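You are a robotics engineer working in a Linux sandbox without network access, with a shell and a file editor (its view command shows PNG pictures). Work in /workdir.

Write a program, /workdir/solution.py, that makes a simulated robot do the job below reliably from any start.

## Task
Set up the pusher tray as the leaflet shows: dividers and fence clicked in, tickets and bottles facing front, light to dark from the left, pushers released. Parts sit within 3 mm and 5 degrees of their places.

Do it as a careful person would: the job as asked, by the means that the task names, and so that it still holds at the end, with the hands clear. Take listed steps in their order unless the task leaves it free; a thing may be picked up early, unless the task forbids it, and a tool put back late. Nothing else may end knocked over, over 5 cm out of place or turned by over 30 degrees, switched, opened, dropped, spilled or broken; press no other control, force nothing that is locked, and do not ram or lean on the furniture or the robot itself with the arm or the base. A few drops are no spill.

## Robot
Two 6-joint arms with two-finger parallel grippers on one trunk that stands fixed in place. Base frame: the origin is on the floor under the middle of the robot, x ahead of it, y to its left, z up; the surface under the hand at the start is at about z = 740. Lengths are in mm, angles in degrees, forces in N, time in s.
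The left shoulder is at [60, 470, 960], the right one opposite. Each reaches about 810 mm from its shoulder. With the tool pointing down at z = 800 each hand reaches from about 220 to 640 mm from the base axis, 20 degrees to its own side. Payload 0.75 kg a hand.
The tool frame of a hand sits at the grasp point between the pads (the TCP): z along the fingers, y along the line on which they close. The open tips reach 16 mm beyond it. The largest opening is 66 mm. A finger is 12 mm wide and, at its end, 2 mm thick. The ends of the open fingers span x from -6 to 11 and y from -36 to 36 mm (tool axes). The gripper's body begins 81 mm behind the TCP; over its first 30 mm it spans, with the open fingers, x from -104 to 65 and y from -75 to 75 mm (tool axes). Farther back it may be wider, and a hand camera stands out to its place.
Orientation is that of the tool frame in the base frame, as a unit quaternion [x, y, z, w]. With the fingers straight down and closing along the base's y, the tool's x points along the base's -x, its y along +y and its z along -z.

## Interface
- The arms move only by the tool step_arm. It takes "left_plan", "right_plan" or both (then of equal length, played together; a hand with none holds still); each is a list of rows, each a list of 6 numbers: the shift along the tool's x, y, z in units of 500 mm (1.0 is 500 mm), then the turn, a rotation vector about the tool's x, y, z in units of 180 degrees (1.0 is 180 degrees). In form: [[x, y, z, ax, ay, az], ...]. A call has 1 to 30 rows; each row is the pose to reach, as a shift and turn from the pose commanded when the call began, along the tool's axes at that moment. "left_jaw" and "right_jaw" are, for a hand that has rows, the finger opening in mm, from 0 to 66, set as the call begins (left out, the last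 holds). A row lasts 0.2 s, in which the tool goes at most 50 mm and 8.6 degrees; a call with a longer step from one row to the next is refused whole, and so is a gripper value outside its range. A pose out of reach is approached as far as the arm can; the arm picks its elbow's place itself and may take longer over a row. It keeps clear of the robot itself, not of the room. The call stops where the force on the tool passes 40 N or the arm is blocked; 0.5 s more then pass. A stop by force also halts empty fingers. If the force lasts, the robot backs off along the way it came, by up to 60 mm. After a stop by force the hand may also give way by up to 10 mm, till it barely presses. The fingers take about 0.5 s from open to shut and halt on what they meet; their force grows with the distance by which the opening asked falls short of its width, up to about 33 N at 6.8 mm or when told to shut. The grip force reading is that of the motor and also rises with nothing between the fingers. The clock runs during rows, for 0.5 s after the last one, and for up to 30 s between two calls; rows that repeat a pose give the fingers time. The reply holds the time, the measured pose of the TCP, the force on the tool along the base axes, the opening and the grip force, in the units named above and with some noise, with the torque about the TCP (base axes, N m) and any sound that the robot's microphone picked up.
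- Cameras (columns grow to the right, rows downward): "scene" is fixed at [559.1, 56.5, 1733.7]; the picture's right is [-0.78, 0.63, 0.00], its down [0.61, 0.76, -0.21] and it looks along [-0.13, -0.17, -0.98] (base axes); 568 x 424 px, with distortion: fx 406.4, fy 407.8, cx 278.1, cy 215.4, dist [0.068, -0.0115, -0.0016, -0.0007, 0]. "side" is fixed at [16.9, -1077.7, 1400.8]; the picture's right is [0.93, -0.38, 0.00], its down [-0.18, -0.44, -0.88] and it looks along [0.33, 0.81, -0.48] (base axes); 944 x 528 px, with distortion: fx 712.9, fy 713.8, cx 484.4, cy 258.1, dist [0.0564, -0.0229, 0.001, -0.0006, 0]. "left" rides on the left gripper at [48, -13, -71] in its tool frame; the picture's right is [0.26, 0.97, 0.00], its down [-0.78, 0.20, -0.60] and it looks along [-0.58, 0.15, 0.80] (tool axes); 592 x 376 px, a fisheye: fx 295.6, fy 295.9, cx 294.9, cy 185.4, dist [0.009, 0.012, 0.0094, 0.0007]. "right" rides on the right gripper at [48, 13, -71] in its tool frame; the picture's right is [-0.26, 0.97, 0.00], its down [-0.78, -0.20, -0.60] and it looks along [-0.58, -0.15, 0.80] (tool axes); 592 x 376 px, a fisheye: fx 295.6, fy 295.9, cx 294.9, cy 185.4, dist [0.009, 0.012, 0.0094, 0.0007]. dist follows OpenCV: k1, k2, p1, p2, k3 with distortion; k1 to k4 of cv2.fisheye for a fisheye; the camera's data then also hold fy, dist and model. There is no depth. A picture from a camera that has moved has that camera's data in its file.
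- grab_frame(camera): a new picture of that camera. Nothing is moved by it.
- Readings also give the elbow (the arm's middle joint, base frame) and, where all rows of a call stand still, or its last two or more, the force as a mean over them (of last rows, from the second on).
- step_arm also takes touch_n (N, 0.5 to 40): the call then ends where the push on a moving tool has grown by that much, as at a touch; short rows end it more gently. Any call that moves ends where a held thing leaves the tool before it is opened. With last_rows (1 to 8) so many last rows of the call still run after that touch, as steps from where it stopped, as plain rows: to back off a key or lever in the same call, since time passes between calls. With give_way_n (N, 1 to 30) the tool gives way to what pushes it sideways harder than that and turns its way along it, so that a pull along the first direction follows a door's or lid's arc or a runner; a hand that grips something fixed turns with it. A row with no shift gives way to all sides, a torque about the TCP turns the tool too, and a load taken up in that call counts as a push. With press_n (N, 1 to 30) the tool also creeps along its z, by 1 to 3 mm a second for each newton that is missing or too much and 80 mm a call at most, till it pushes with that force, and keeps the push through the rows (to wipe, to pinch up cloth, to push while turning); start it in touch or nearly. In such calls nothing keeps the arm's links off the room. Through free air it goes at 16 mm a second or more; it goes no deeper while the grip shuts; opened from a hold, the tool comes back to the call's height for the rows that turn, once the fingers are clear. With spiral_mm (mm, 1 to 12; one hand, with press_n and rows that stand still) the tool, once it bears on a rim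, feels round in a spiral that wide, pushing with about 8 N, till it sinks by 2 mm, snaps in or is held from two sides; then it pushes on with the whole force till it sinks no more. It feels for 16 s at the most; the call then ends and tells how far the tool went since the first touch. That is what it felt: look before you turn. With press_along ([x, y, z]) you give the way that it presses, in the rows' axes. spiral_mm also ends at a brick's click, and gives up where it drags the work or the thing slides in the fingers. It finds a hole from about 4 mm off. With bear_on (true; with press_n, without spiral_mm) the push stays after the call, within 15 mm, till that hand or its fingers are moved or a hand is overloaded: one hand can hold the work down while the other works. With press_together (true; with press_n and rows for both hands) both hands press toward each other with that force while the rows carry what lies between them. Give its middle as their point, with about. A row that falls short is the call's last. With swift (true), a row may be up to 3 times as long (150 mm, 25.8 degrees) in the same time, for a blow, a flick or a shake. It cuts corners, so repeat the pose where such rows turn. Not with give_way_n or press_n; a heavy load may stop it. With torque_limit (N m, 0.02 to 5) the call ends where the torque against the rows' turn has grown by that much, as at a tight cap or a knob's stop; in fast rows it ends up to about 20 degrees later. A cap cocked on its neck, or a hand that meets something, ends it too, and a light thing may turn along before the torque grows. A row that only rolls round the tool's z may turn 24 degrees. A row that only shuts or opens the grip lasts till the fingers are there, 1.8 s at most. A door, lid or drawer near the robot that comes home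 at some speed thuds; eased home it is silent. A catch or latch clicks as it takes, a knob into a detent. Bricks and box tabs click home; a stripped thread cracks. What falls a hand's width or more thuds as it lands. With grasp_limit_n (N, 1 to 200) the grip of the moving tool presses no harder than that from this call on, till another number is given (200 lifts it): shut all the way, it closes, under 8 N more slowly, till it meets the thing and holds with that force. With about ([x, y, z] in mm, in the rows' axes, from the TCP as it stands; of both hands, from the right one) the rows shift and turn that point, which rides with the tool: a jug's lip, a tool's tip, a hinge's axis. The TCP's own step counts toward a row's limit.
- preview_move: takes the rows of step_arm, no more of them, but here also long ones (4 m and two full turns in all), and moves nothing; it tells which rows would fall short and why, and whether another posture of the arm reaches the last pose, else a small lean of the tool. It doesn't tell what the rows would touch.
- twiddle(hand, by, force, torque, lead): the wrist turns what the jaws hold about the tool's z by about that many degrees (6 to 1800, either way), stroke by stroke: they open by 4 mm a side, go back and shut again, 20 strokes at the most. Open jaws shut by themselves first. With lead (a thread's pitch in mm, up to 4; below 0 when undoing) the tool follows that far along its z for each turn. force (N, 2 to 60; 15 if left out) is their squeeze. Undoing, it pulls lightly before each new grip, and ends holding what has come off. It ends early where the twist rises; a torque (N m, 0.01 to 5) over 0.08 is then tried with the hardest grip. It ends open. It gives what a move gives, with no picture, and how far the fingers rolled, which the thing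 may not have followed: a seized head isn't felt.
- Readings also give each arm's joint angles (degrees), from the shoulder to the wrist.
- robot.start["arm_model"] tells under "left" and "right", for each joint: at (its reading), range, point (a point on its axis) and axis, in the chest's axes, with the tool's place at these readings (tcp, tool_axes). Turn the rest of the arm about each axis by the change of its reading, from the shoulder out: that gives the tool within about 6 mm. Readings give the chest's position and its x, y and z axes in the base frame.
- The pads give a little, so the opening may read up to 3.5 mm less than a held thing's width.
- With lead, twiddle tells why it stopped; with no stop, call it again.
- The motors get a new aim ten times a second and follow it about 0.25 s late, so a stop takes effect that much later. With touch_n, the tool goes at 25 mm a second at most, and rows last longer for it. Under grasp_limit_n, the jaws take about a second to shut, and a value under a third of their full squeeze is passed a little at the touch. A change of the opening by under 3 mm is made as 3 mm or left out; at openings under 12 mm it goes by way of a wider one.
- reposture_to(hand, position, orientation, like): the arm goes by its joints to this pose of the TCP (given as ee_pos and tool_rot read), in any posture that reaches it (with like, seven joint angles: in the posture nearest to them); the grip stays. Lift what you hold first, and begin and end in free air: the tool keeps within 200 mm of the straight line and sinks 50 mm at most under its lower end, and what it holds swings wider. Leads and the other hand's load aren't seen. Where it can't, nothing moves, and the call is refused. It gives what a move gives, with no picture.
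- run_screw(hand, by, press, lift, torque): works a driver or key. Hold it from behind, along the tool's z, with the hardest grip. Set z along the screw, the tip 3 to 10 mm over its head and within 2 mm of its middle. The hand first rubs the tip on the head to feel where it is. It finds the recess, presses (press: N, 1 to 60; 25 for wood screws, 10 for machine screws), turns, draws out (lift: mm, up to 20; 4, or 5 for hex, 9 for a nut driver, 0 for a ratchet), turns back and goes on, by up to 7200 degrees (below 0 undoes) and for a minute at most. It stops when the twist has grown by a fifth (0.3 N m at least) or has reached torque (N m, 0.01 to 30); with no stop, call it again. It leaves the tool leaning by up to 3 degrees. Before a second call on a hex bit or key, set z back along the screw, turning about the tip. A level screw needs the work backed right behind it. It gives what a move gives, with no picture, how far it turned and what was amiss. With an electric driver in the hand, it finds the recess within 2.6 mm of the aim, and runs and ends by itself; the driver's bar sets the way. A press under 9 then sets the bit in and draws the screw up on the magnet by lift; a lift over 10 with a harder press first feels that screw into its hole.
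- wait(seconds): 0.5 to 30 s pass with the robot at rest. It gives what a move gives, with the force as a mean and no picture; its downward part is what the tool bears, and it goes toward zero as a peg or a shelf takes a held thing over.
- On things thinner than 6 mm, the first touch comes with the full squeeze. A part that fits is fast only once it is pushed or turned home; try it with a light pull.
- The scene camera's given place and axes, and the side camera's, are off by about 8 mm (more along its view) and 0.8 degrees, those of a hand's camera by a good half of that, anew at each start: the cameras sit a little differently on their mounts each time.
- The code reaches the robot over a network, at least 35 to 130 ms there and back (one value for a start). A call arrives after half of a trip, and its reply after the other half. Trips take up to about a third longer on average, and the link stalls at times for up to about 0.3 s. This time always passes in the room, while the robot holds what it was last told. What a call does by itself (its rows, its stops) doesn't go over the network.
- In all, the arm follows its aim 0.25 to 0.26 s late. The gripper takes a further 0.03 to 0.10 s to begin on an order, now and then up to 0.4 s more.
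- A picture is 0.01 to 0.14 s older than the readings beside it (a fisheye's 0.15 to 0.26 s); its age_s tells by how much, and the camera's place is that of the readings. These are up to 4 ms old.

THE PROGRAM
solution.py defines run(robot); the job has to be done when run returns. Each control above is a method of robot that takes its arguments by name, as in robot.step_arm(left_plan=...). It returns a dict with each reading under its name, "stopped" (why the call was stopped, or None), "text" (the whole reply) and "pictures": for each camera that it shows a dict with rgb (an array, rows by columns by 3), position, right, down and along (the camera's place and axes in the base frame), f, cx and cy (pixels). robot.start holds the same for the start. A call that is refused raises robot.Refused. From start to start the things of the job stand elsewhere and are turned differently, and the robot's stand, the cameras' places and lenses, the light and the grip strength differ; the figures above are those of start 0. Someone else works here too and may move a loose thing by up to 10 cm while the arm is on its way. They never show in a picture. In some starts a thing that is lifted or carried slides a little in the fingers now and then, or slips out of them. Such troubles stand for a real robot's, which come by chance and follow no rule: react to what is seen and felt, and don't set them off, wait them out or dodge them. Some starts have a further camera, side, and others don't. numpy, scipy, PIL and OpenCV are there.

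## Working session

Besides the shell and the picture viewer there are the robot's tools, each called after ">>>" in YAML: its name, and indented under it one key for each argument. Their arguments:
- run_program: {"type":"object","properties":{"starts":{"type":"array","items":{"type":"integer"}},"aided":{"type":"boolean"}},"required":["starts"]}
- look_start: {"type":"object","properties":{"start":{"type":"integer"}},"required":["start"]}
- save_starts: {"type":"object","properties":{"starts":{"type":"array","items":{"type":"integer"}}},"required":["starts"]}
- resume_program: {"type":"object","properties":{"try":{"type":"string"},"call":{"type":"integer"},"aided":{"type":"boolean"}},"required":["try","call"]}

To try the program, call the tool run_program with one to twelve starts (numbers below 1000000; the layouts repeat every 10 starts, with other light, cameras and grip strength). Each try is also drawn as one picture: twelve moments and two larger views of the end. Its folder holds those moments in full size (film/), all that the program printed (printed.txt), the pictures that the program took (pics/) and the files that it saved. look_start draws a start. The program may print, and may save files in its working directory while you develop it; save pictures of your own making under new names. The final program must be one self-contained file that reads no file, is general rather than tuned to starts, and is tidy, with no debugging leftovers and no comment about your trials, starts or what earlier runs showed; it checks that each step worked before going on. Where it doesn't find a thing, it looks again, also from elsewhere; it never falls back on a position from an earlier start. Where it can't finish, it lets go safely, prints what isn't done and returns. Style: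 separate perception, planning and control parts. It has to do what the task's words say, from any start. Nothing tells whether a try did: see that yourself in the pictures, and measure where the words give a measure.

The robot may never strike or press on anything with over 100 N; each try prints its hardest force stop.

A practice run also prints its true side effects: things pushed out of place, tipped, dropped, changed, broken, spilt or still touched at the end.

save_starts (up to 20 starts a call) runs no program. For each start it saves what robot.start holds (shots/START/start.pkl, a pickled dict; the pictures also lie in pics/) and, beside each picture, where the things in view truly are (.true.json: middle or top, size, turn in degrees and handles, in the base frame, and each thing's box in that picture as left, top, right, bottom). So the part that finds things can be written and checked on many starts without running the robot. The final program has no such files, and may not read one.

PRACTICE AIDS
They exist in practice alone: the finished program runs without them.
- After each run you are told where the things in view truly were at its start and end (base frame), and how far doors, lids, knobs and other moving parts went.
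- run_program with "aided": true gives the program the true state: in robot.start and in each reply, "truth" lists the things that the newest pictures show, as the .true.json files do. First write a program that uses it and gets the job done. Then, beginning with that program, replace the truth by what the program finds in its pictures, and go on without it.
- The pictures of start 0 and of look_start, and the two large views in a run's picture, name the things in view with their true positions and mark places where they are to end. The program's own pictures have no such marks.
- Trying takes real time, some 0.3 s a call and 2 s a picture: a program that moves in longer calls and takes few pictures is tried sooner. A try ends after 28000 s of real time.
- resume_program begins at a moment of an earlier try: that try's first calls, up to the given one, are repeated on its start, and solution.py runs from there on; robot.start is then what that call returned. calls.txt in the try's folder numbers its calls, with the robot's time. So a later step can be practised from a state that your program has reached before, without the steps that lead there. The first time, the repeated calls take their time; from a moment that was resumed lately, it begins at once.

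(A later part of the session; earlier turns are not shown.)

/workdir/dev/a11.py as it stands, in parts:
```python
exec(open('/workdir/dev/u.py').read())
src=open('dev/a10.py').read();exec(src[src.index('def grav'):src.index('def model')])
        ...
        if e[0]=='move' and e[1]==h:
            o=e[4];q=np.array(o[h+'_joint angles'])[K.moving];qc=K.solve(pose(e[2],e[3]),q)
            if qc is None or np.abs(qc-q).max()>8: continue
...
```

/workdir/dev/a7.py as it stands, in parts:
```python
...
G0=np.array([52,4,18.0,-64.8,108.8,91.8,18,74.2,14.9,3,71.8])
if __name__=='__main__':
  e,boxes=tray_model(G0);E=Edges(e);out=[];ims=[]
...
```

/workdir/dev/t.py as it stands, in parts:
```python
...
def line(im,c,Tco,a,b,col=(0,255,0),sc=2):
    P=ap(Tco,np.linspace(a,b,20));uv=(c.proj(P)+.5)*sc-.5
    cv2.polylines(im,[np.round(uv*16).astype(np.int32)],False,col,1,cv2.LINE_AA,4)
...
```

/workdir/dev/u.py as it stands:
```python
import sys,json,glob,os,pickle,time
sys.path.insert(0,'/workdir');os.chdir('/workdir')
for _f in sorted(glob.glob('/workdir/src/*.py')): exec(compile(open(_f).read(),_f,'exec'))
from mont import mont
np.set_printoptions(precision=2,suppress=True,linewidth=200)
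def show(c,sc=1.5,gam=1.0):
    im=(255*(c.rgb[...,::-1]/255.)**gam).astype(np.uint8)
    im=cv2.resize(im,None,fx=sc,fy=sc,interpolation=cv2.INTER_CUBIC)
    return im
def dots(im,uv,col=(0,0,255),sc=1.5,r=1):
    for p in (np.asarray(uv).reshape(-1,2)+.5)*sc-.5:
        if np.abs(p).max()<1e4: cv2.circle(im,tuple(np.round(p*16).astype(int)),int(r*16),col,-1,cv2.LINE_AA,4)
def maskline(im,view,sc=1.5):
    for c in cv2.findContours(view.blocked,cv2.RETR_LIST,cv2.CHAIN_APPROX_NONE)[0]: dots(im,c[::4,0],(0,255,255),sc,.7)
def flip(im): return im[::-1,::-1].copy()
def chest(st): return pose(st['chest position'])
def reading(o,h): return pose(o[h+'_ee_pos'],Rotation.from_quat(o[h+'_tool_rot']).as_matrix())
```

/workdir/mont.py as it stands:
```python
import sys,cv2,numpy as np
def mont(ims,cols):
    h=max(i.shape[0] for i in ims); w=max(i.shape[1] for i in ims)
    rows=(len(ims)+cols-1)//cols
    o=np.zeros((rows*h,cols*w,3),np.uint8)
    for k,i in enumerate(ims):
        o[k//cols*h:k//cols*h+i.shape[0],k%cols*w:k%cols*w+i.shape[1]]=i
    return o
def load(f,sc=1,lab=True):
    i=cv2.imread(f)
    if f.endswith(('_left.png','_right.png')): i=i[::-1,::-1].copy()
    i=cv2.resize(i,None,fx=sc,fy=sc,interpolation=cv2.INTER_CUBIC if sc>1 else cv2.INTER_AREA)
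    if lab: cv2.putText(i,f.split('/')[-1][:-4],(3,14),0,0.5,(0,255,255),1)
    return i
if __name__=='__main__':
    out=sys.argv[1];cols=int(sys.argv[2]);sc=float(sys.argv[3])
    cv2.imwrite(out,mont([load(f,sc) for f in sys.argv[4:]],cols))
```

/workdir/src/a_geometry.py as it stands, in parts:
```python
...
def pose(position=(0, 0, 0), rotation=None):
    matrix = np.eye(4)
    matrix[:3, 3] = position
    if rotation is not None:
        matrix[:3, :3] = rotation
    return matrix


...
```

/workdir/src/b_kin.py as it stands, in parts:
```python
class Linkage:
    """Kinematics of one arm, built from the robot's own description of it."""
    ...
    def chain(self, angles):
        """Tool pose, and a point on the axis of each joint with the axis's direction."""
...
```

```bash
cd /workdir && cat > dev/a12.py <<'E'
exec(open('/workdir/dev/u.py').read())
def plot(series,w=440,h=220,title=''):
    im=np.full((h,w,3),255,np.uint8)
    allx=np.concatenate([s[0] for s in series]);ally=np.concatenate([s[1] for s in series])
    x0,x1,y0,y1=allx.min(),allx.max(),min(ally.min(),-.1),max(ally.max(),.1)
    f=lambda x,y:(int(35+(x-x0)/(x1-x0+1e-9)*(w-45)),int(h-15-(y-y0)/(y1-y0)*(h-35)))
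    cv2.line(im,f(x0,0),f(x1,0),(200,200,200))
    for x,y,c,ln in series:
        for i in range(len(x)):
            cv2.circle(im,f(x[i],y[i]),2,c,-1)
            if ln and i: cv2.line(im,f(x[i-1],y[i-1]),f(x[i],y[i]),c)
    cv2.putText(im,title,(40,12),0,.4,(0,0,0));cv2.putText(im,'%.1f'%y1,(0,24),0,.35,(0,0,0));cv2.putText(im,'%.1f'%y0,(0,h-15),0,.35,(0,0,0))
    return im
if __name__=='__main__':
  ims=[]
  for r,h in((0,'right'),(1,'left')):
    am,log=pickle.load(open(f'runs/005_start{r}/log.pkl','rb'));K=Linkage(am[h],pose((0,0,960)))
    tag=np.array([l[0] for l in log]);qc=np.array([l[1][h] for l in log]);q=np.array([l[2][h+'_joint angles'] for l in log])[:,K.moving]
    seg=np.cumsum(tag=='far')
    for s in(1,2):
      for j in range(6):
        m=(seg==s)&(tag=='ramp');m2=np.flatnonzero((seg==s)&np.char.startswith(tag,'rand'));c=qc[m,j][-1]
        cols=[(0,0,255),(0,160,255),(0,180,0),(255,0,255)]
        ims.append(plot([(qc[m,j]-c,(qc-q)[m,j],(255,0,0),1)]+[((qc[m2[k::4],j]-q[m2[k::4]-1,j]),(qc-q)[m2[k::4],j],cols[k],0) for k in range(4)],300,240,f'{r}{h} pose{s} j{j+1} lag'))
  cv2.imwrite('v/a.png',mont(ims,6))
E
python3 dev/a12.py
```

```text
(no output)
```

View /workdir/v/a.png

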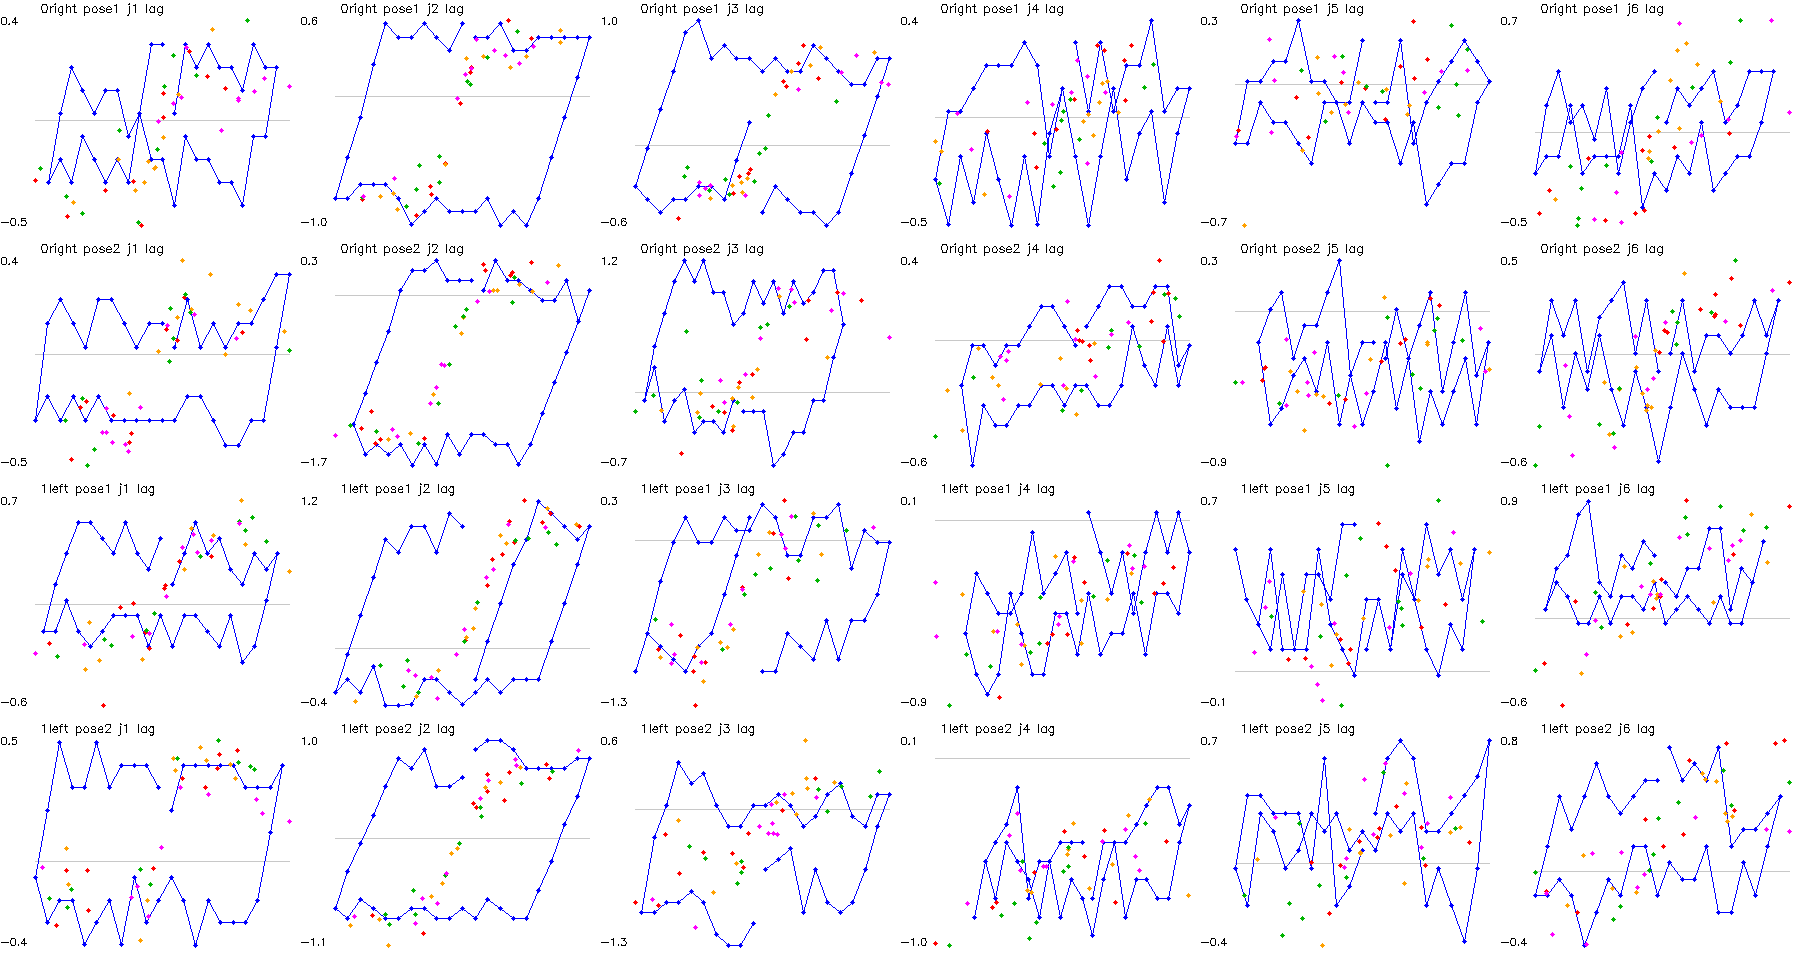

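```bash
cd /workdir && cat > dev/a13.py <<'E'
exec(open('/workdir/dev/u.py').read())
for r in(0,1):
  for h in('left','right'):
    am,log=pickle.load(open(f'runs/005_start{r}/log.pkl','rb'));K=Linkage(am[h],pose((0,0,960)))
    tag=np.array([l[0] for l in log]);qc=np.array([l[1][h] for l in log]);q=np.array([l[2][h+'_joint angles'] for l in log])[:,K.moving];seg=np.cumsum(tag=='far')
    tau=[];reach=[]
    for l,qq in zip(log,q):
        T,P,A=K.chain(qq);F=np.array(l[2][h+'_wrist_force']);M=np.array(l[2][h+'_torque'])
        tau.append((np.cross(A,T[:3,3]-P)/1000)@F+A@M);reach.append(np.hypot(*(P[4]-P[1])[:2]))
    tau=np.array(tau);lag=qc-q;ks=[];dq=np.r_[np.zeros((1,6)),np.diff(q,axis=0)];out=[]
    for j in range(6):
        A=np.c_[lag[:,j],seg==1,seg==2,seg==3];c=np.linalg.lstsq(A,tau[:,j],rcond=None)[0];ks.append((c[0].round(2),(A@c-tau[:,j]).std().round(2),(-c[1:]/c[0]).round(1)))
    print(r,h,'k Nm/deg',[f'{a} {b} {c}' for a,b,c in ks])
    for s in(1,2,3):
        hi=np.array([lag[(seg==s)&(dq[:,j]>.15),j].mean() for j in range(6)]);lo=np.array([lag[(seg==s)&(dq[:,j]<-.15),j].mean() for j in range(6)])
        print('   reach',np.mean(np.array(reach)[seg==s]).round(),'c',(hi+lo)/2,'b',(hi-lo)/2,'sd',np.array([lag[(seg==s)&(dq[:,j]>.15),j].std() for j in range(6)]))
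    st=np.flatnonzero(tag=='still');print('   creep',np.array([np.array(log[i][2][h+'_ee_pos'])-log[i-1][2][h+'_ee_pos'] for i in st]).std(0))
E
python3 dev/a13.py
```

```text
0 left k Nm/deg ['-0.96 0.27 [0.1 0.1 0.1]', '-0.29 0.74 [1.  0.6 1. ]', '-4.71 1.11 [-0.2 -0.  -0.1]', '-0.52 0.18 [-0.3 -0.4  0. ]', '1.65 1.38 [0.2 0.  0.2]', '-0.24 0.07 [ 0.2  0.2 -0. ]']
   reach 382.0 c [ 0.08  0.1  -0.21 -0.31  0.14  0.22] b [0.27 0.57 0.3  0.12 0.07 0.15] sd [0.12 0.09 0.18 0.13 0.17 0.18]
   reach 502.0 c [ 0.08 -0.33 -0.06 -0.45 -0.03  0.17] b [0.27 0.79 0.33 0.09 0.05 0.23] sd [0.09 0.15 0.27 0.14 0.2  0.23]
   reach 416.0 c [ 0.03 -0.06 -0.09  0.    0.07 -0.02] b [0.25 0.64 0.36 0.13 0.12 0.18] sd [0.11 0.11 0.18 0.12 0.19 0.18]
   creep [0.25 0.3  0.37]
0 right k Nm/deg ['-0.97 0.3 [ 0.  -0.  -0.1]', '-0.23 0.86 [1.1 1.3 1. ]', '-4.6 1.11 [0.2 0.4 0.1]', '-0.54 0.17 [ 0.  -0.   0.2]', '2.01 1.45 [-0.1 -0.3  0. ]', '-0.28 0.08 [-0.1 -0.1 -0.3]']
   reach 342.0 c [-0.02 -0.16  0.12 -0.01 -0.07 -0.04] b [0.2  0.57 0.5  0.11 0.08 0.21] sd [0.12 0.09 0.13 0.15 0.13 0.25]
   reach 478.0 c [-0.07 -0.68  0.32 -0.07 -0.34 -0.03] b [0.2  0.69 0.42 0.14 0.07 0.2 ] sd [0.12 0.37 0.26 0.16 0.24 0.18]
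   reach 386.0 c [-0.12 -0.32  0.14  0.28 -0.06 -0.25] b [0.24 0.53 0.44 0.09 0.09 0.3 ] sd [0.1  0.18 0.19 0.11 0.15 0.17]
   creep [0.27 0.29 0.3 ]
1 left k Nm/deg ['-0.92 0.3 [0.1 0.1 0. ]', '-0.14 0.81 [2.9 2.6 2.8]', '-4.57 1.3 [-0.3 -0.3 -0.4]', '-0.56 0.18 [-0.4 -0.6 -0.1]', '0.86 1.56 [0.2 0.2 0.5]', '-0.25 0.07 [0.3 0.2 0.1]']
   reach 381.0 c [ 0.09  0.32 -0.42 -0.44  0.26  0.26] b [0.28 0.6  0.44 0.12 0.07 0.23] sd [0.12 0.11 0.17 0.13 0.15 0.22]
   reach 501.0 c [ 0.11 -0.03 -0.3  -0.57  0.12  0.2 ] b [0.27 0.77 0.38 0.11 0.07 0.25] sd [0.08 0.18 0.2  0.17 0.2  0.17]
   reach 414.0 c [ 0.04  0.29 -0.44 -0.11  0.26  0.04] b [0.3  0.62 0.38 0.13 0.08 0.23] sd [0.08 0.17 0.15 0.14 0.17 0.2 ]
   creep [0.33 0.3  0.42]
1 right k Nm/deg ['-0.96 0.31 [-0.1 -0.  -0.2]', '-0.27 0.81 [1.1 1.1 1. ]', '-4.96 1.08 [-0.   0.1 -0.2]', '-0.54 0.18 [0.6 0.6 0.8]', '1.91 1.39 [ 0.  -0.2  0.1]', '-0.26 0.07 [-0.4 -0.3 -0.5]']
   reach 342.0 c [-0.12 -0.1  -0.02  0.58 -0.01 -0.43] b [0.29 0.5  0.39 0.09 0.09 0.22] sd [0.1  0.09 0.12 0.18 0.14 0.18]
   reach 477.0 c [-0.08 -0.51  0.04  0.56 -0.24 -0.26] b [0.29 0.75 0.38 0.06 0.1  0.27] sd [0.09 0.14 0.23 0.15 0.19 0.21]
   reach 385.0 c [-0.18 -0.21 -0.16  0.84  0.03 -0.52] b [0.29 0.59 0.42 0.1  0.05 0.24] sd [0.11 0.14 0.13 0.15 0.17 0.21]
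   creep [0.3  0.22 0.61]
```

```bash
cd /workdir && cat > dev/a14.py <<'E'
exec(open('/workdir/dev/u.py').read())
for r in(0,1):
  for h in('left','right'):
    am,log=pickle.load(open(f'runs/005_start{r}/log.pkl','rb'));K=Linkage(am[h],pose((0,0,960)))
    tag=np.array([l[0] for l in log]);qc=np.array([l[1][h] for l in log]);q=np.array([l[2][h+'_joint angles'] for l in log])[:,K.moving];seg=np.cumsum(tag=='far')
    F=np.array([l[2][h+'_wrist_force'] for l in log]);M=np.array([l[2][h+'_torque'] for l in log]);lag=qc-q
    Js=[]
    for qq in q:
        T,P,A=K.chain(qq);Js.append(np.c_[np.cross(A,T[:3,3]-P)/1000,A])
    for name,fn in(('pinv3',lambda J:np.linalg.pinv(J[:,:3])),('first3',lambda J:np.c_[np.linalg.inv(J[:3,:3]),np.zeros((3,3))]),('full',lambda J:np.linalg.inv(J)[:3])):
        A=np.concatenate([np.c_[fn(J)*l,np.kron(np.eye(3)[s-1],np.eye(3))] for J,l,s in zip(Js,lag,seg)]);c=np.linalg.lstsq(A,F.ravel(),rcond=None)[0]
        print(r,h,name,c[:6],(A@c-F.ravel()).reshape(-1,3).std(0),F.std(0))
E
python3 dev/a14.py
```

```text
0 left pinv3 [  -1.09   -2.05   -6.72   -1.1    -3.28 1338.43] [2.18 2.31 1.62] [4.93 5.64 1.68]
0 left first3 [-1.03 -1.34 -3.08  0.    0.   -0.  ] [2.34 2.52 2.13] [4.93 5.64 1.68]
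0 left full [-0.9  -2.02 -1.94 -1.15  1.68 -0.14] [1.86 1.96 1.08] [4.93 5.64 1.68]
0 right pinv3 [ -1.12  -2.07  -6.36  -1.01  -3.76 749.84] [2.17 2.23 1.76] [5.59 5.6  2.  ]
0 right first3 [-1.05 -1.41 -2.95 -0.    0.    0.  ] [2.34 2.37 2.66] [5.59 5.6  2.  ]
0 right full [-0.81 -2.18 -2.11  2.81  1.36 -0.24] [1.82 1.71 0.97] [5.59 5.6  2.  ]
1 left pinv3 [  -0.93   -2.09   -6.56   -0.89   -4.71 3258.65] [2.44 2.57 1.87] [5.37 6.13 1.72]
1 left first3 [-0.97 -1.58 -2.83  0.    0.    0.  ] [2.71 2.83 2.55] [5.37 6.13 1.72]
1 left full [-0.86 -2.33 -1.87 -1.6   1.93 -0.11] [2.01 2.   1.23] [5.37 6.13 1.72]
1 right pinv3 [  -1.02   -1.96   -6.63   -1.15   -2.78 2342.39] [2.3  2.2  1.68] [5.34 5.48 1.89]
1 right first3 [-0.94 -1.34 -3.28  0.    0.   -0.  ] [2.38 2.27 2.5 ] [5.34 5.48 1.89]
1 right full [-0.81 -2.14 -2.27  1.73  1.35 -0.13] [1.94 1.73 0.99] [5.34 5.48 1.89]
```

```bash
cd /workdir && ls -la . src dev && cat src/a_geometry.py src/b_kin.py
```

```text
.:
total 48
drwxr-xr-x  9 agent agent 4096 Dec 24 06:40 .
drwxr-xr-x 22 root  root  4096 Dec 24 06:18 ..
drwxr-xr-x  2 agent agent 4096 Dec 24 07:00 dev
-rw-r--r--  1 agent agent  763 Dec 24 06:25 mont.py
drwxr-xr-x  2 agent agent 4096 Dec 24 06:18 pics
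drwxr-xr-x  9 agent agent 4096 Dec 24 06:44 runs
drwxr-xr-x 22 agent agent 4096 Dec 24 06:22 shots
-rw-r--r--  1 agent agent 5603 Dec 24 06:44 solution.py
drwxr-xr-x  2 agent agent 4096 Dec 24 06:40 src
drwxr-xr-x  3 agent agent 4096 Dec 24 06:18 start0
drwxr-xr-x  2 agent agent 4096 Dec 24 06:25 v

dev:
total 1508
drwxr-xr-x 2 agent agent    4096 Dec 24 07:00 .
drwxr-xr-x 9 agent agent    4096 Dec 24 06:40 ..
-rw-r--r-- 1 agent agent     407 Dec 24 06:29 a1.py
-rw-r--r-- 1 agent agent    2137 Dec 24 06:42 a10.py
-rw-r--r-- 1 agent agent     712 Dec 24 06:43 a11.py
-rw-r--r-- 1 agent agent    1518 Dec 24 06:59 a12.py
-rw-r--r-- 1 agent agent    1397 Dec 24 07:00 a13.py
-rw-r--r-- 1 agent agent     947 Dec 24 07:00 a14.py
-rw-r--r-- 1 agent agent    1090 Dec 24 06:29 a2.py
-rw-r--r-- 1 agent agent     534 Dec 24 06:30 a3.py
-rw-r--r-- 1 agent agent     869 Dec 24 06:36 a4.py
-rw-r--r-- 1 agent agent    2346 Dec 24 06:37 a5.py
-rw-r--r-- 1 agent agent    4123 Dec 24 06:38 a6.py
-rw-r--r-- 1 agent agent    2503 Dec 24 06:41 a7.py
-rw-r--r-- 1 agent agent    1966 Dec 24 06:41 a8.py
-rw-r--r-- 1 agent agent     714 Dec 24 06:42 a9.py
-rw-r--r-- 1 agent agent    2161 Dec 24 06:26 base.py
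-rw-r--r-- 1 agent agent    1613 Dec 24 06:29 cam.py
-rw-r--r-- 1 agent agent    2638 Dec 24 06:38 finger.pkl
-rw-r--r-- 1 agent agent    1908 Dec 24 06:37 t.py
-rw-r--r-- 1 agent agent 1450462 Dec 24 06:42 trayfits.pkl
-rw-r--r-- 1 agent agent     974 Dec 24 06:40 u.py

src:
total 32
drwxr-xr-x 2 agent agent  4096 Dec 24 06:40 .
drwxr-xr-x 9 agent agent  4096 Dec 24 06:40 ..
-rw-r--r-- 1 agent agent  1987 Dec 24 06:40 a_geometry.py
-rw-r--r-- 1 agent agent  2355 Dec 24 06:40 b_kin.py
-rw-r--r-- 1 agent agent 11206 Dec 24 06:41 c_view.py
-rw-r--r-- 1 agent agent  2764 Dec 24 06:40 d_fingers.py
import numpy as np
import cv2
from scipy.spatial.transform import Rotation


# ======================================================================================
# Geometry: poses are 4 x 4 matrices, lengths are in mm and angles in degrees
# ======================================================================================

def turn(vector):
    """Rotation matrix of a rotation vector."""
    return cv2.Rodrigues(np.radians(np.asarray(vector, float)))[0]


def turn_vector(matrix):
    return Rotation.from_matrix(matrix[:3, :3]).as_rotvec(degrees=True)


def pose(position=(0, 0, 0), rotation=None):
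    matrix = np.eye(4)
    matrix[:3, 3] = position
    if rotation is not None:
        matrix[:3, :3] = rotation
    return matrix


def shift(x=0.0, y=0.0, z=0.0):
    return pose((x, y, z))


def spin(x=0.0, y=0.0, z=0.0):
    return pose(rotation=turn((x, y, z)))


def nudge(six):
    """Pose of a shift and a rotation vector."""
    return pose(six[:3], turn(six[3:6]))


def as_six(matrix):
    return np.r_[matrix[:3, 3], turn_vector(matrix)]


def inverse(matrix):
    return pose(-matrix[:3, :3].T @ matrix[:3, 3], matrix[:3, :3].T)


def carry(matrix, points):
    return np.asarray(points, float) @ matrix[:3, :3].T + matrix[:3, 3]


def flat_pose(x, y, z, yaw):
    return pose((x, y, z), turn((0, 0, yaw)))


def yaw_of(matrix):
    return np.degrees(np.arctan2(matrix[1, 0], matrix[0, 0]))


def wrap(angle, period=360.0):
    return (angle + period / 2) % period - period / 2


def unit(vectors):
    return vectors / (np.linalg.norm(vectors, axis=-1, keepdims=True) + 1e-12)


def norm(vector):
    return float(np.linalg.norm(vector))


def jacobian(function, x, step=1e-3):
    """Value and forward-difference derivative of a vector function."""
    value = function(x)
    columns = [(function(x + step * e) - value) / step for e in np.eye(len(x))]
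    return value, np.stack(columns, axis=-1)


FINGERS_DOWN = pose(rotation=np.diag([-1.0, 1.0, -1.0]))


class Linkage:
    """Kinematics of one arm, built from the robot's own description of it."""

    def __init__(self, model, chest):
        moving = [i for i, (low, high) in enumerate(model["range"]) if high > low]
        self.moving = moving
        self.home = np.array(model["at"])[moving]
        self.limits = np.array(model["range"])[moving]
        self.points = carry(chest, np.array(model["point"])[moving])
        self.axes = unit(np.array(model["axis"])[moving] @ chest[:3, :3].T)
        left, _, right = np.linalg.svd(np.array(model["tool_axes"]).T)
        self.home_tool = chest @ pose(model["tcp"], left @ right)
        self.shoulder = self.points[1]
        self.wrist_back = norm(self.home_tool[:3, 3] - self.points[4])

    def chain(self, angles):
        """Tool pose, and a point on the axis of each joint with the axis's direction."""
        moved = np.eye(4)
        points, axes = np.empty((6, 3)), np.empty((6, 3))
        for i in range(6):
            points[i] = carry(moved, self.points[i])
            axes[i] = moved[:3, :3] @ self.axes[i]
            rotation = turn(self.axes[i] * (angles[i] - self.home[i]))
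            moved = moved @ pose(self.points[i] - rotation @ self.points[i], rotation)
        return moved @ self.home_tool, points, axes

    def forward(self, angles):
        return self.chain(angles)[0]

    def rates(self, angles):
        """Tool pose, and the tool's shift and turn (base axes) for a degree of each joint."""
        tool, points, axes = self.chain(angles)
        return tool, np.vstack([np.radians(np.cross(axes, tool[:3, 3] - points)).T, axes.T])

    def solve(self, goal, angles):
        """Joint angles near the given ones that reach the goal, or None."""
        angles = np.array(angles, float)
        for _ in range(40):
            tool, rates = self.rates(angles)
            miss = np.r_[goal[:3, 3] - tool[:3, 3], turn_vector(goal[:3, :3] @ tool[:3, :3].T)]
            if np.abs(miss).max() < 2e-3:
                return angles
            step = np.linalg.solve(rates.T @ rates + 1e-4 * np.eye(6), rates.T @ miss)
            angles += step / max(1.0, np.abs(step).max() / 20)
        return None

    def stretch(self, tool):
        """Distance from the shoulder to the wrist."""
        return norm(tool[:3, 3] - self.wrist_back * tool[:3, 2] - self.shoulder)
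```

```bash
cd /workdir && cat src/c_view.py src/d_fingers.py dev/u.py dev/a7.py
```

```text
# ======================================================================================
# Perception: cameras and fitting of edge models
# ======================================================================================

BLOOM = 0.25    # pixels by which bright areas spill over their edges


class View:
    """One picture with its lens model; `blocked` marks the pixels that the fingers hide."""

    def __init__(self, picture):
        self.rgb = np.ascontiguousarray(picture["rgb"][..., :3], np.uint8)
        self.size = np.array(self.rgb.shape[1::-1])
        self.focal = np.array([picture["f"], picture.get("fy", picture["f"])])
        self.centre = np.array([picture["cx"], picture["cy"]])
        self.dist = np.r_[picture.get("dist", []), np.zeros(5)][:5]
        self.fisheye = picture.get("model") == "fisheye"
        left, _, right = np.linalg.svd(np.c_[picture["right"], picture["down"], picture["along"]])
        self.stated = pose(picture["position"], left @ right)
        self.pose = self.stated
        self.blocked = np.zeros(self.rgb.shape[:2], np.uint8)
        self.smooth = cv2.GaussianBlur(self.rgb.astype(np.float32), (0, 0), 0.7)
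        self.grey = self.smooth.mean(axis=2)

    def project(self, points):
        """Pixels of points given in the camera's frame."""
        k = self.dist
        if self.fisheye:
            radius = np.hypot(points[..., 0], points[..., 1]) + 1e-9
            angle = np.arctan2(radius, points[..., 2])
            a2 = np.minimum(angle * angle, 2.5)
            bent = angle * (1 + a2 * (k[0] + a2 * (k[1] + a2 * (k[2] + a2 * k[3]))))
            return points[..., :2] * (bent / radius)[..., None] * self.focal + self.centre
        depth = np.maximum(points[..., 2], 1.0)
        x, y = points[..., 0] / depth, points[..., 1] / depth
        r2 = np.minimum(x * x + y * y, 2.0)
        gain = 1 + r2 * (k[0] + r2 * (k[1] + r2 * k[4]))
        bent = np.stack([x * gain + 2 * k[2] * x * y + k[3] * (r2 + 2 * x * x),
                         y * gain + k[2] * (r2 + 2 * y * y) + 2 * k[3] * x * y], axis=-1)
        return bent * self.focal + self.centre

    def pixels(self, points, frame=None):
        """Pixels of points given in the room, or in a frame that stands in the room."""
        to_camera = inverse(self.pose) if frame is None else inverse(self.pose) @ frame
        return self.project(carry(to_camera, points))

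    def shows(self, pixels, border=3):
        """Which pixels lie in the picture and are not hidden by the fingers."""
        inside = ((pixels > border) & (pixels < self.size - 1 - border)).all(axis=-1)
        index = np.clip(np.round(pixels), 0, self.size - 1).astype(int)
        return inside & (self.blocked[index[..., 1], index[..., 0]] == 0)


def sample(image, pixels):
    """Bilinear values of an image at an array of pixels."""
    flat = np.asarray(pixels, np.float32).reshape(-1, 2)
    width = 4096
    padded = np.zeros((-(-max(len(flat), 1) // width) * width, 2), np.float32)
    padded[:len(flat)] = flat
    values = cv2.remap(image, padded.reshape(-1, width, 2), None, cv2.INTER_LINEAR,
                       borderMode=cv2.BORDER_REPLICATE)
    values = values.reshape((-1,) + image.shape[2:])[:len(flat)]
    return values.reshape(pixels.shape[:-1] + image.shape[2:])


class Edges:
    """Points along the straight edges of a thing, in the thing's own frame.

    An edge is (start, end, bright, faces): `bright` points to its brighter side, and `faces` holds
    the normal of a face that has to be in view, and optionally of one that has to be turned away.
    """

    def __init__(self, edges, spacing=4.0):
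        rows = []
        for index, (start, end, bright, faces) in enumerate(edges):
            start, end = np.array(start, float), np.array(end, float)
            count = max(2, int(round(norm(end - start) / spacing)))
            seen, unseen = (list(faces) + [(0, 0, 0)] * 2)[:2]
            for part in (np.arange(count) + 0.5) / count:
                rows.append(np.r_[start + part * (end - start), unit(end - start), bright, seen, unseen, index])
        self.rows = np.array(rows)

    points = property(lambda self: self.rows[:, 0:3])
    along = property(lambda self: self.rows[:, 3:6])
    bright = property(lambda self: self.rows[:, 6:9])
    edge = property(lambda self: self.rows[:, 15].astype(int))

    def facing(self, eye):
        """Which points show as an edge from the given place."""
        sight = unit(eye - self.points)
        seen, unseen = self.rows[:, 9:12], self.rows[:, 12:15]
        return (((sight * seen).sum(axis=1) > 0.04) | ~seen.any(axis=1)) & \
               (((sight * unseen).sum(axis=1) < -0.02) | ~unseen.any(axis=1))


def box_outline(low, high, sign=1.0, skip=()):
    """The edges that can form the outline of a box; sign 1 for a box darker than what lies behind."""
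    corners = np.array([low, high], float)
    edges = []
    for axis in range(3):
        a, b = (axis + 1) % 3, (axis + 2) % 3
        for i in (0, 1):
            for j in (0, 1):
                start, first, second = corners[0].copy(), np.zeros(3), np.zeros(3)
                start[a], start[b] = corners[i, a], corners[j, b]
                end = start.copy()
                end[axis] = corners[1, axis]
                first[a], second[b] = 2 * i - 1, 2 * j - 1
                for seen, unseen in ((first, second), (second, first)):
                    if not any((seen == s).all() or (unseen == s).all() for s in np.array(skip)):
                        edges.append((start, end, sign * (first + second), (seen, unseen)))
    return edges


def hidden_by(boxes, eye, points):
    """Which points lie behind one of the boxes (frame, low corner, high corner)."""
    hidden = np.zeros(len(points), bool)
    for frame, low, high in boxes:
        back = inverse(frame)
        origin = carry(back, eye)
        way = carry(back, points) - origin
        way[np.abs(way) < 1e-9] = 1e-9
        first, second = (low - origin) / way, (high - origin) / way
        enter, leave = np.minimum(first, second).max(axis=1), np.maximum(first, second).min(axis=1)
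        hidden |= (enter < leave) & (leave > 0) & (enter < 1 - 4 / np.linalg.norm(way, axis=1))
    return hidden


def edge_pixels(view, edges, placed, boxes=()):
    """Indices, pixels and bright-side normals of the edge points in view; `placed` maps to the camera."""
    eye = inverse(placed)[:3, 3]
    pixels = view.project(carry(placed, edges.points))
    index = np.flatnonzero(edges.facing(eye) & view.shows(pixels))
    index = index[~hidden_by(boxes, eye, edges.points[index])]
    pixels, points = pixels[index], edges.points[index]
    along = view.project(carry(placed, points + 0.1 * edges.along[index])) - pixels
    normals = unit(along[:, ::-1] * [-1, 1])
    aside = view.project(carry(placed, points + 0.1 * edges.bright[index])) - pixels
    return index, pixels, normals * np.sign((aside * normals).sum(axis=1))[:, None]


def find_steps(image, pixels, normals, reach):
    """Offset along each normal to the best rise of the image within reach, and its steepness."""
    offsets = np.arange(-reach - 0.5, reach + 0.6, 0.5)
    profile = sample(image, pixels[:, None] + normals[:, None] * offsets[None, :, None])
    slope = profile[:, 2:] - profile[:, :-2]
    peaks = (slope[:, 1:-1] >= slope[:, :-2]) & (slope[:, 1:-1] >= slope[:, 2:])
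    liking = np.sqrt(np.maximum(slope[:, 1:-1], 0)) * peaks * (1 - 0.4 * (offsets[2:-2] / reach) ** 2)
    best, row = liking.argmax(axis=1) + 1, np.arange(len(pixels))
    before, top, after = slope[row, best - 1], slope[row, best], slope[row, best + 1]
    between = np.clip(0.5 * (before - after) / np.minimum(before - 2 * top + after, -1e-6), -1, 1)
    return offsets[best + 1] + 0.5 * between + BLOOM, np.where(liking.max(axis=1) > 0, top, 0.0)


class Fit:
    """Result of an edge fit: parameters, what the picture tells of them, and the share of points found."""

    def __init__(self, x, information, found, looked_for):
        self.x, self.information, self.found, self.looked_for = x, information, found, looked_for
        self.share = found / max(looked_for, 1)


def fit_edges(parts, spread, x=None, reaches=(12, 8, 5, 3, 2, 2), least_step=4.0):
    """Fit parameters so that edge models lie on the edges in pictures.

    A part is (view, image, edges, place, boxes); place(x) maps the edges' frame to the camera's.
    `spread` holds the standard deviations of the parameters about zero, or their covariance.
    """
    spread = np.asarray(spread, float)
    prior = np.linalg.inv(spread) if spread.ndim == 2 else np.diag(spread ** -2.0)
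    x = np.zeros(len(prior)) if x is None else np.array(x, float)
    information, found, looked_for = 0 * prior, 0, 0
    for reach in reaches:
        matches, looked_for = [], 0
        for view, image, edges, place, boxes in parts:
            index, pixels, normals = edge_pixels(view, edges, place(x), boxes)
            looked_for += len(index)
            if len(index):
                offset, steepness = find_steps(image, pixels, normals, reach)
                good = steepness > least_step
                matches.append((view, place, edges.points[index[good]], normals[good],
                                (pixels + normals * offset[:, None])[good]))
        if sum(len(match[2]) for match in matches) < 6:
            return Fit(x, 0 * prior, 0, looked_for)

        def misses(values):
            return np.concatenate([((view.project(carry(place(values), points)) - targets) * normals).sum(axis=1)
                                   for view, place, points, normals, targets in matches])

        miss, slopes = jacobian(misses, x)
        noise = 0.5 + 0.25 * reach
        step = np.zeros(len(x))
        for _ in range(4):
            weight = 1 / (1 + ((miss + slopes @ step) / (0.2 * reach)) ** 2) ** 2 / noise ** 2
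            information = slopes.T @ (slopes * weight[:, None])
            step = -np.linalg.solve(information + prior, slopes.T @ (miss * weight) + prior @ x)
        x = x + step
        found = int((np.abs(miss + slopes @ step) < 0.8).sum())
    return Fit(x, information, found, looked_for)


def best_slide(view, image, edges, placed, boxes=(), reach=60, blur=2.0):
    """The shift in pixels that lays an edge model best on the picture, and the mean support there."""
    _, pixels, normals = edge_pixels(view, edges, placed, boxes)
    if len(pixels) < 6:
        return np.zeros(2), 0.0
    soft = cv2.GaussianBlur(image, (0, 0), blur)
    slope = np.dstack([cv2.Sobel(soft, cv2.CV_32F, 1, 0), cv2.Sobel(soft, cv2.CV_32F, 0, 1)]) / 8
    slope /= np.linalg.norm(slope, axis=2, keepdims=True) + 8.0 / blur
    slope[view.blocked > 0] = 0
    slope = np.pad(slope, ((reach, reach), (reach, reach), (0, 0)))
    span = 2 * reach + 1
    support = np.zeros((span, span), np.float32)
    for (column, row), normal in zip(np.round(pixels).astype(int), normals.astype(np.float32)):
        support += slope[row:row + span, column:column + span] @ normal
    row, column = np.unravel_index(support.argmax(), support.shape)
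    return np.array([column - reach, row - reach], float), float(support.max()) / len(pixels)


# One finger in the tool's frame; y counts outward from the face of its tip.
FINGER_TIP_NEAR, FINGER_TIP_FAR = (7.6, 0.05, 16.4), (-2.1, -0.1, 16.0)
FINGER_BACK = ((7.26, 1.79, 17.07), (17.4, 22.8, -31.6))
FINGER_FRONT = ((-2.1, -0.1, 16.0), (-24.17, 6.17, -45.16))
FINGER_HULLS = (
    [(7.6, 0, 16.5), (-2.1, 0, 16.2), (7.3, 1.8, 17.1), (-2.1, 1.8, 16.5), (19.5, 27.2, -42), (17, 5.5, -42),
     (-28.5, 7.3, -57), (-28.5, 20, -57), (-5, 26, -42)],
    [(19, 5.5, -40), (19, 25.5, -40), (24, 5.5, -44), (24, 25.5, -44), (25, 6, -51), (25, 25.5, -51), (23, 7, -57),
     (23, 26, -57), (16, 7, -62), (16, 27, -62), (-30, 7.5, -62), (-30, 26, -62), (-30, 7.5, -75), (-30, 26, -75)])
# The hand cameras on their mounts, in the tool's frame, before calibration.
MOUNTS = {"left": pose((47.7, -12.6, -70.7), turn((-31.16, -23.98, 72.42))),
          "right": pose((48.3, 12.6, -70.8), turn((-25.68, -33.40, 100.78)))}


def finger_points(points, opening, side):
    return (np.array(points, float) + (0, opening / 2, 0)) * (1, side, 1)


def finger_edges(opening):
    edges = []
    for side in (1, -1):
        for ends, bright, trim in (((FINGER_TIP_NEAR, FINGER_TIP_FAR), (0, -side, 0), 0.15),
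                                   (FINGER_BACK, (1, side, 1), 0.04), (FINGER_FRONT, (0, -side, 0), 0.04)):
            start, end = finger_points(ends, opening, side)
            edges.append((start + trim * (end - start), end - trim * (end - start), bright, ()))
    return Edges(edges, 1.2)


def finger_mask(view, mount, opening, margin=3):
    """Pixels that the fingers hide, with a margin."""
    mask = np.zeros(view.rgb.shape[:2], np.uint8)
    parts = np.linspace(0, 1, 9)[:, None]
    for side in (1, -1):
        for hull in FINGER_HULLS:
            corners = carry(inverse(mount), finger_points(hull, opening, side))
            flat = (corners[:, :2] / np.maximum(corners[:, 2:], 1.0)).astype(np.float32)
            ring = corners[cv2.convexHull(flat, returnPoints=False)[:, 0]]
            outline = np.concatenate([a + parts * (b - a) for a, b in zip(ring, np.roll(ring, -1, axis=0))])
            cv2.fillPoly(mask, [np.round(view.project(outline)).astype(np.int32)], 1)
    return cv2.dilate(mask, cv2.getStructuringElement(cv2.MORPH_ELLIPSE, (2 * margin + 1,) * 2))


def calibrate_mount(hand, shots):
    """True place of a hand's camera in the tool's frame, from pictures of the fingers at known openings."""
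    def place(x):
        return inverse(MOUNTS[hand] @ nudge(x))

    parts = [(view, np.minimum(view.grey, 160), finger_edges(opening), place, ()) for view, opening in shots]
    fit = fit_edges(parts, (3, 3, 6, 0.35, 0.35, 0.35), reaches=(40, 30, 20, 12, 6, 3, 2, 2), least_step=8)
    return MOUNTS[hand] @ nudge(fit.x), fit.share
import sys,json,glob,os,pickle,time
sys.path.insert(0,'/workdir');os.chdir('/workdir')
for _f in sorted(glob.glob('/workdir/src/*.py')): exec(compile(open(_f).read(),_f,'exec'))
from mont import mont
np.set_printoptions(precision=2,suppress=True,linewidth=200)
def show(c,sc=1.5,gam=1.0):
    im=(255*(c.rgb[...,::-1]/255.)**gam).astype(np.uint8)
    im=cv2.resize(im,None,fx=sc,fy=sc,interpolation=cv2.INTER_CUBIC)
    return im
def dots(im,uv,col=(0,0,255),sc=1.5,r=1):
    for p in (np.asarray(uv).reshape(-1,2)+.5)*sc-.5:
        if np.abs(p).max()<1e4: cv2.circle(im,tuple(np.round(p*16).astype(int)),int(r*16),col,-1,cv2.LINE_AA,4)
def maskline(im,view,sc=1.5):
    for c in cv2.findContours(view.blocked,cv2.RETR_LIST,cv2.CHAIN_APPROX_NONE)[0]: dots(im,c[::4,0],(0,255,255),sc,.7)
def flip(im): return im[::-1,::-1].copy()
def chest(st): return pose(st['chest position'])
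def reading(o,h): return pose(o[h+'_ee_pos'],Rotation.from_quat(o[h+'_tool_rot']).as_matrix())
exec(open('/workdir/dev/u.py').read())
def tray_model(g):
    pitch,sw,sz,su0,hu,hv,top,pu,pw,pt,ph=g
    up=(0,0,1);e=[]
    for c in(-pitch,0,pitch):
        e+=[((su0+1,c-sw,sz),(pu-3,c-sw,sz),(0,1,0),(up,)),((su0+1,c+sw,sz),(pu-3,c+sw,sz),(0,-1,0),(up,)),((su0,c-sw+1,sz),(su0,c+sw-1,sz),(1,0,0),(up,))]
        e+=[x for x in box_outline((pu,c-pw,top+5),(pu+pt,c+pw,ph),-1,skip=[(0,0,-1)])]
    e+=box_outline((-hu,-hv,0),(hu,hv,top))
    e.append(((-hu,-hv+5,top),(-hu,hv-5,top),(-1,0,-1),((-1,0,0),)))
    boxes=[(np.eye(4),np.array((pu-1,c-pw-1,top)),np.array((pu+pt+1,c+pw+1,ph+1))) for c in(-pitch,0,pitch)]+[(np.eye(4),np.array((pu,c-pw-1,top)),np.array((pu+20,c+pw+1,top+12))) for c in(-pitch,0,pitch)]
    return e,boxes
G0=np.array([52,4,18.0,-64.8,108.8,91.8,18,74.2,14.9,3,71.8])
if __name__=='__main__':
  e,boxes=tray_model(G0);E=Edges(e);out=[];ims=[]
  for r in range(3):
    st,LOG=pickle.load(open(f'runs/004_start{r}/log.pkl','rb'));t=[t for t in st['truth'] if t['name']=='pusher tray'][0]
    Tt=flat_pose(*t['centre'][:2],740,t['yaw']+90)
    for h in('left','right'):
        fs=[(View(x[3]),x[4][h+'_gripper_width']) for x in LOG if x[0]=='pic' and x[1]==h and x[2]=='finger']
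        mount,sh=calibrate_mount(h,[fs[0],fs[3]]);m2,_=calibrate_mount(h,[fs[1],fs[2]]);print(r,h,sh,as_six(inverse(MOUNTS[h])@mount),as_six(inverse(m2)@mount))
        shs=[]
        for x in LOG:
            if x[0]=='pic' and x[1]==h and x[2]!='finger':
                v=View(x[3]);v.blocked=finger_mask(v,mount,66);v.pose=reading(x[4],h)@mount;P0=inverse(v.pose)@Tt
                best=None
                for roll in(-3,0,3):
                    s,sup=best_slide(v,v.grey,E,spin(0,0,roll)@P0,boxes,blur=3)
                    if best is None or sup>best[0]:best=(sup,s,roll)
                x0=np.r_[0,0,0,-np.degrees(best[1][1]/296),np.degrees(best[1][0]/296),best[2]]
                f=fit_edges([(v,v.grey,E,lambda x:nudge(x)@P0,boxes)],(15,15,15,5,5,5),x0,reaches=(20,16,12,8,5,3,2,2))
                shs.append(round(f.share,2));out.append(dict(r=r,h=h,v=v,P=nudge(f.x)@P0,Tt=Tt,mount=mount,o=x[4],tag=x[2],share=f.share,info=f.information))
                if len(shs) in(2,9,30) and r==0:
                    im=show(v,1,.7);dots(im,edge_pixels(v,E,nudge(f.x)@P0,boxes)[1],sc=1);maskline(im,v,1);ims.append(flip(im))
        print(shs)
  pickle.dump([{k:(v if k!='v' else None) for k,v in o.items()} for o in out],open('dev/trayfits.pkl','wb'))
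  cv2.imwrite('v/a.png',mont(ims,3))
```

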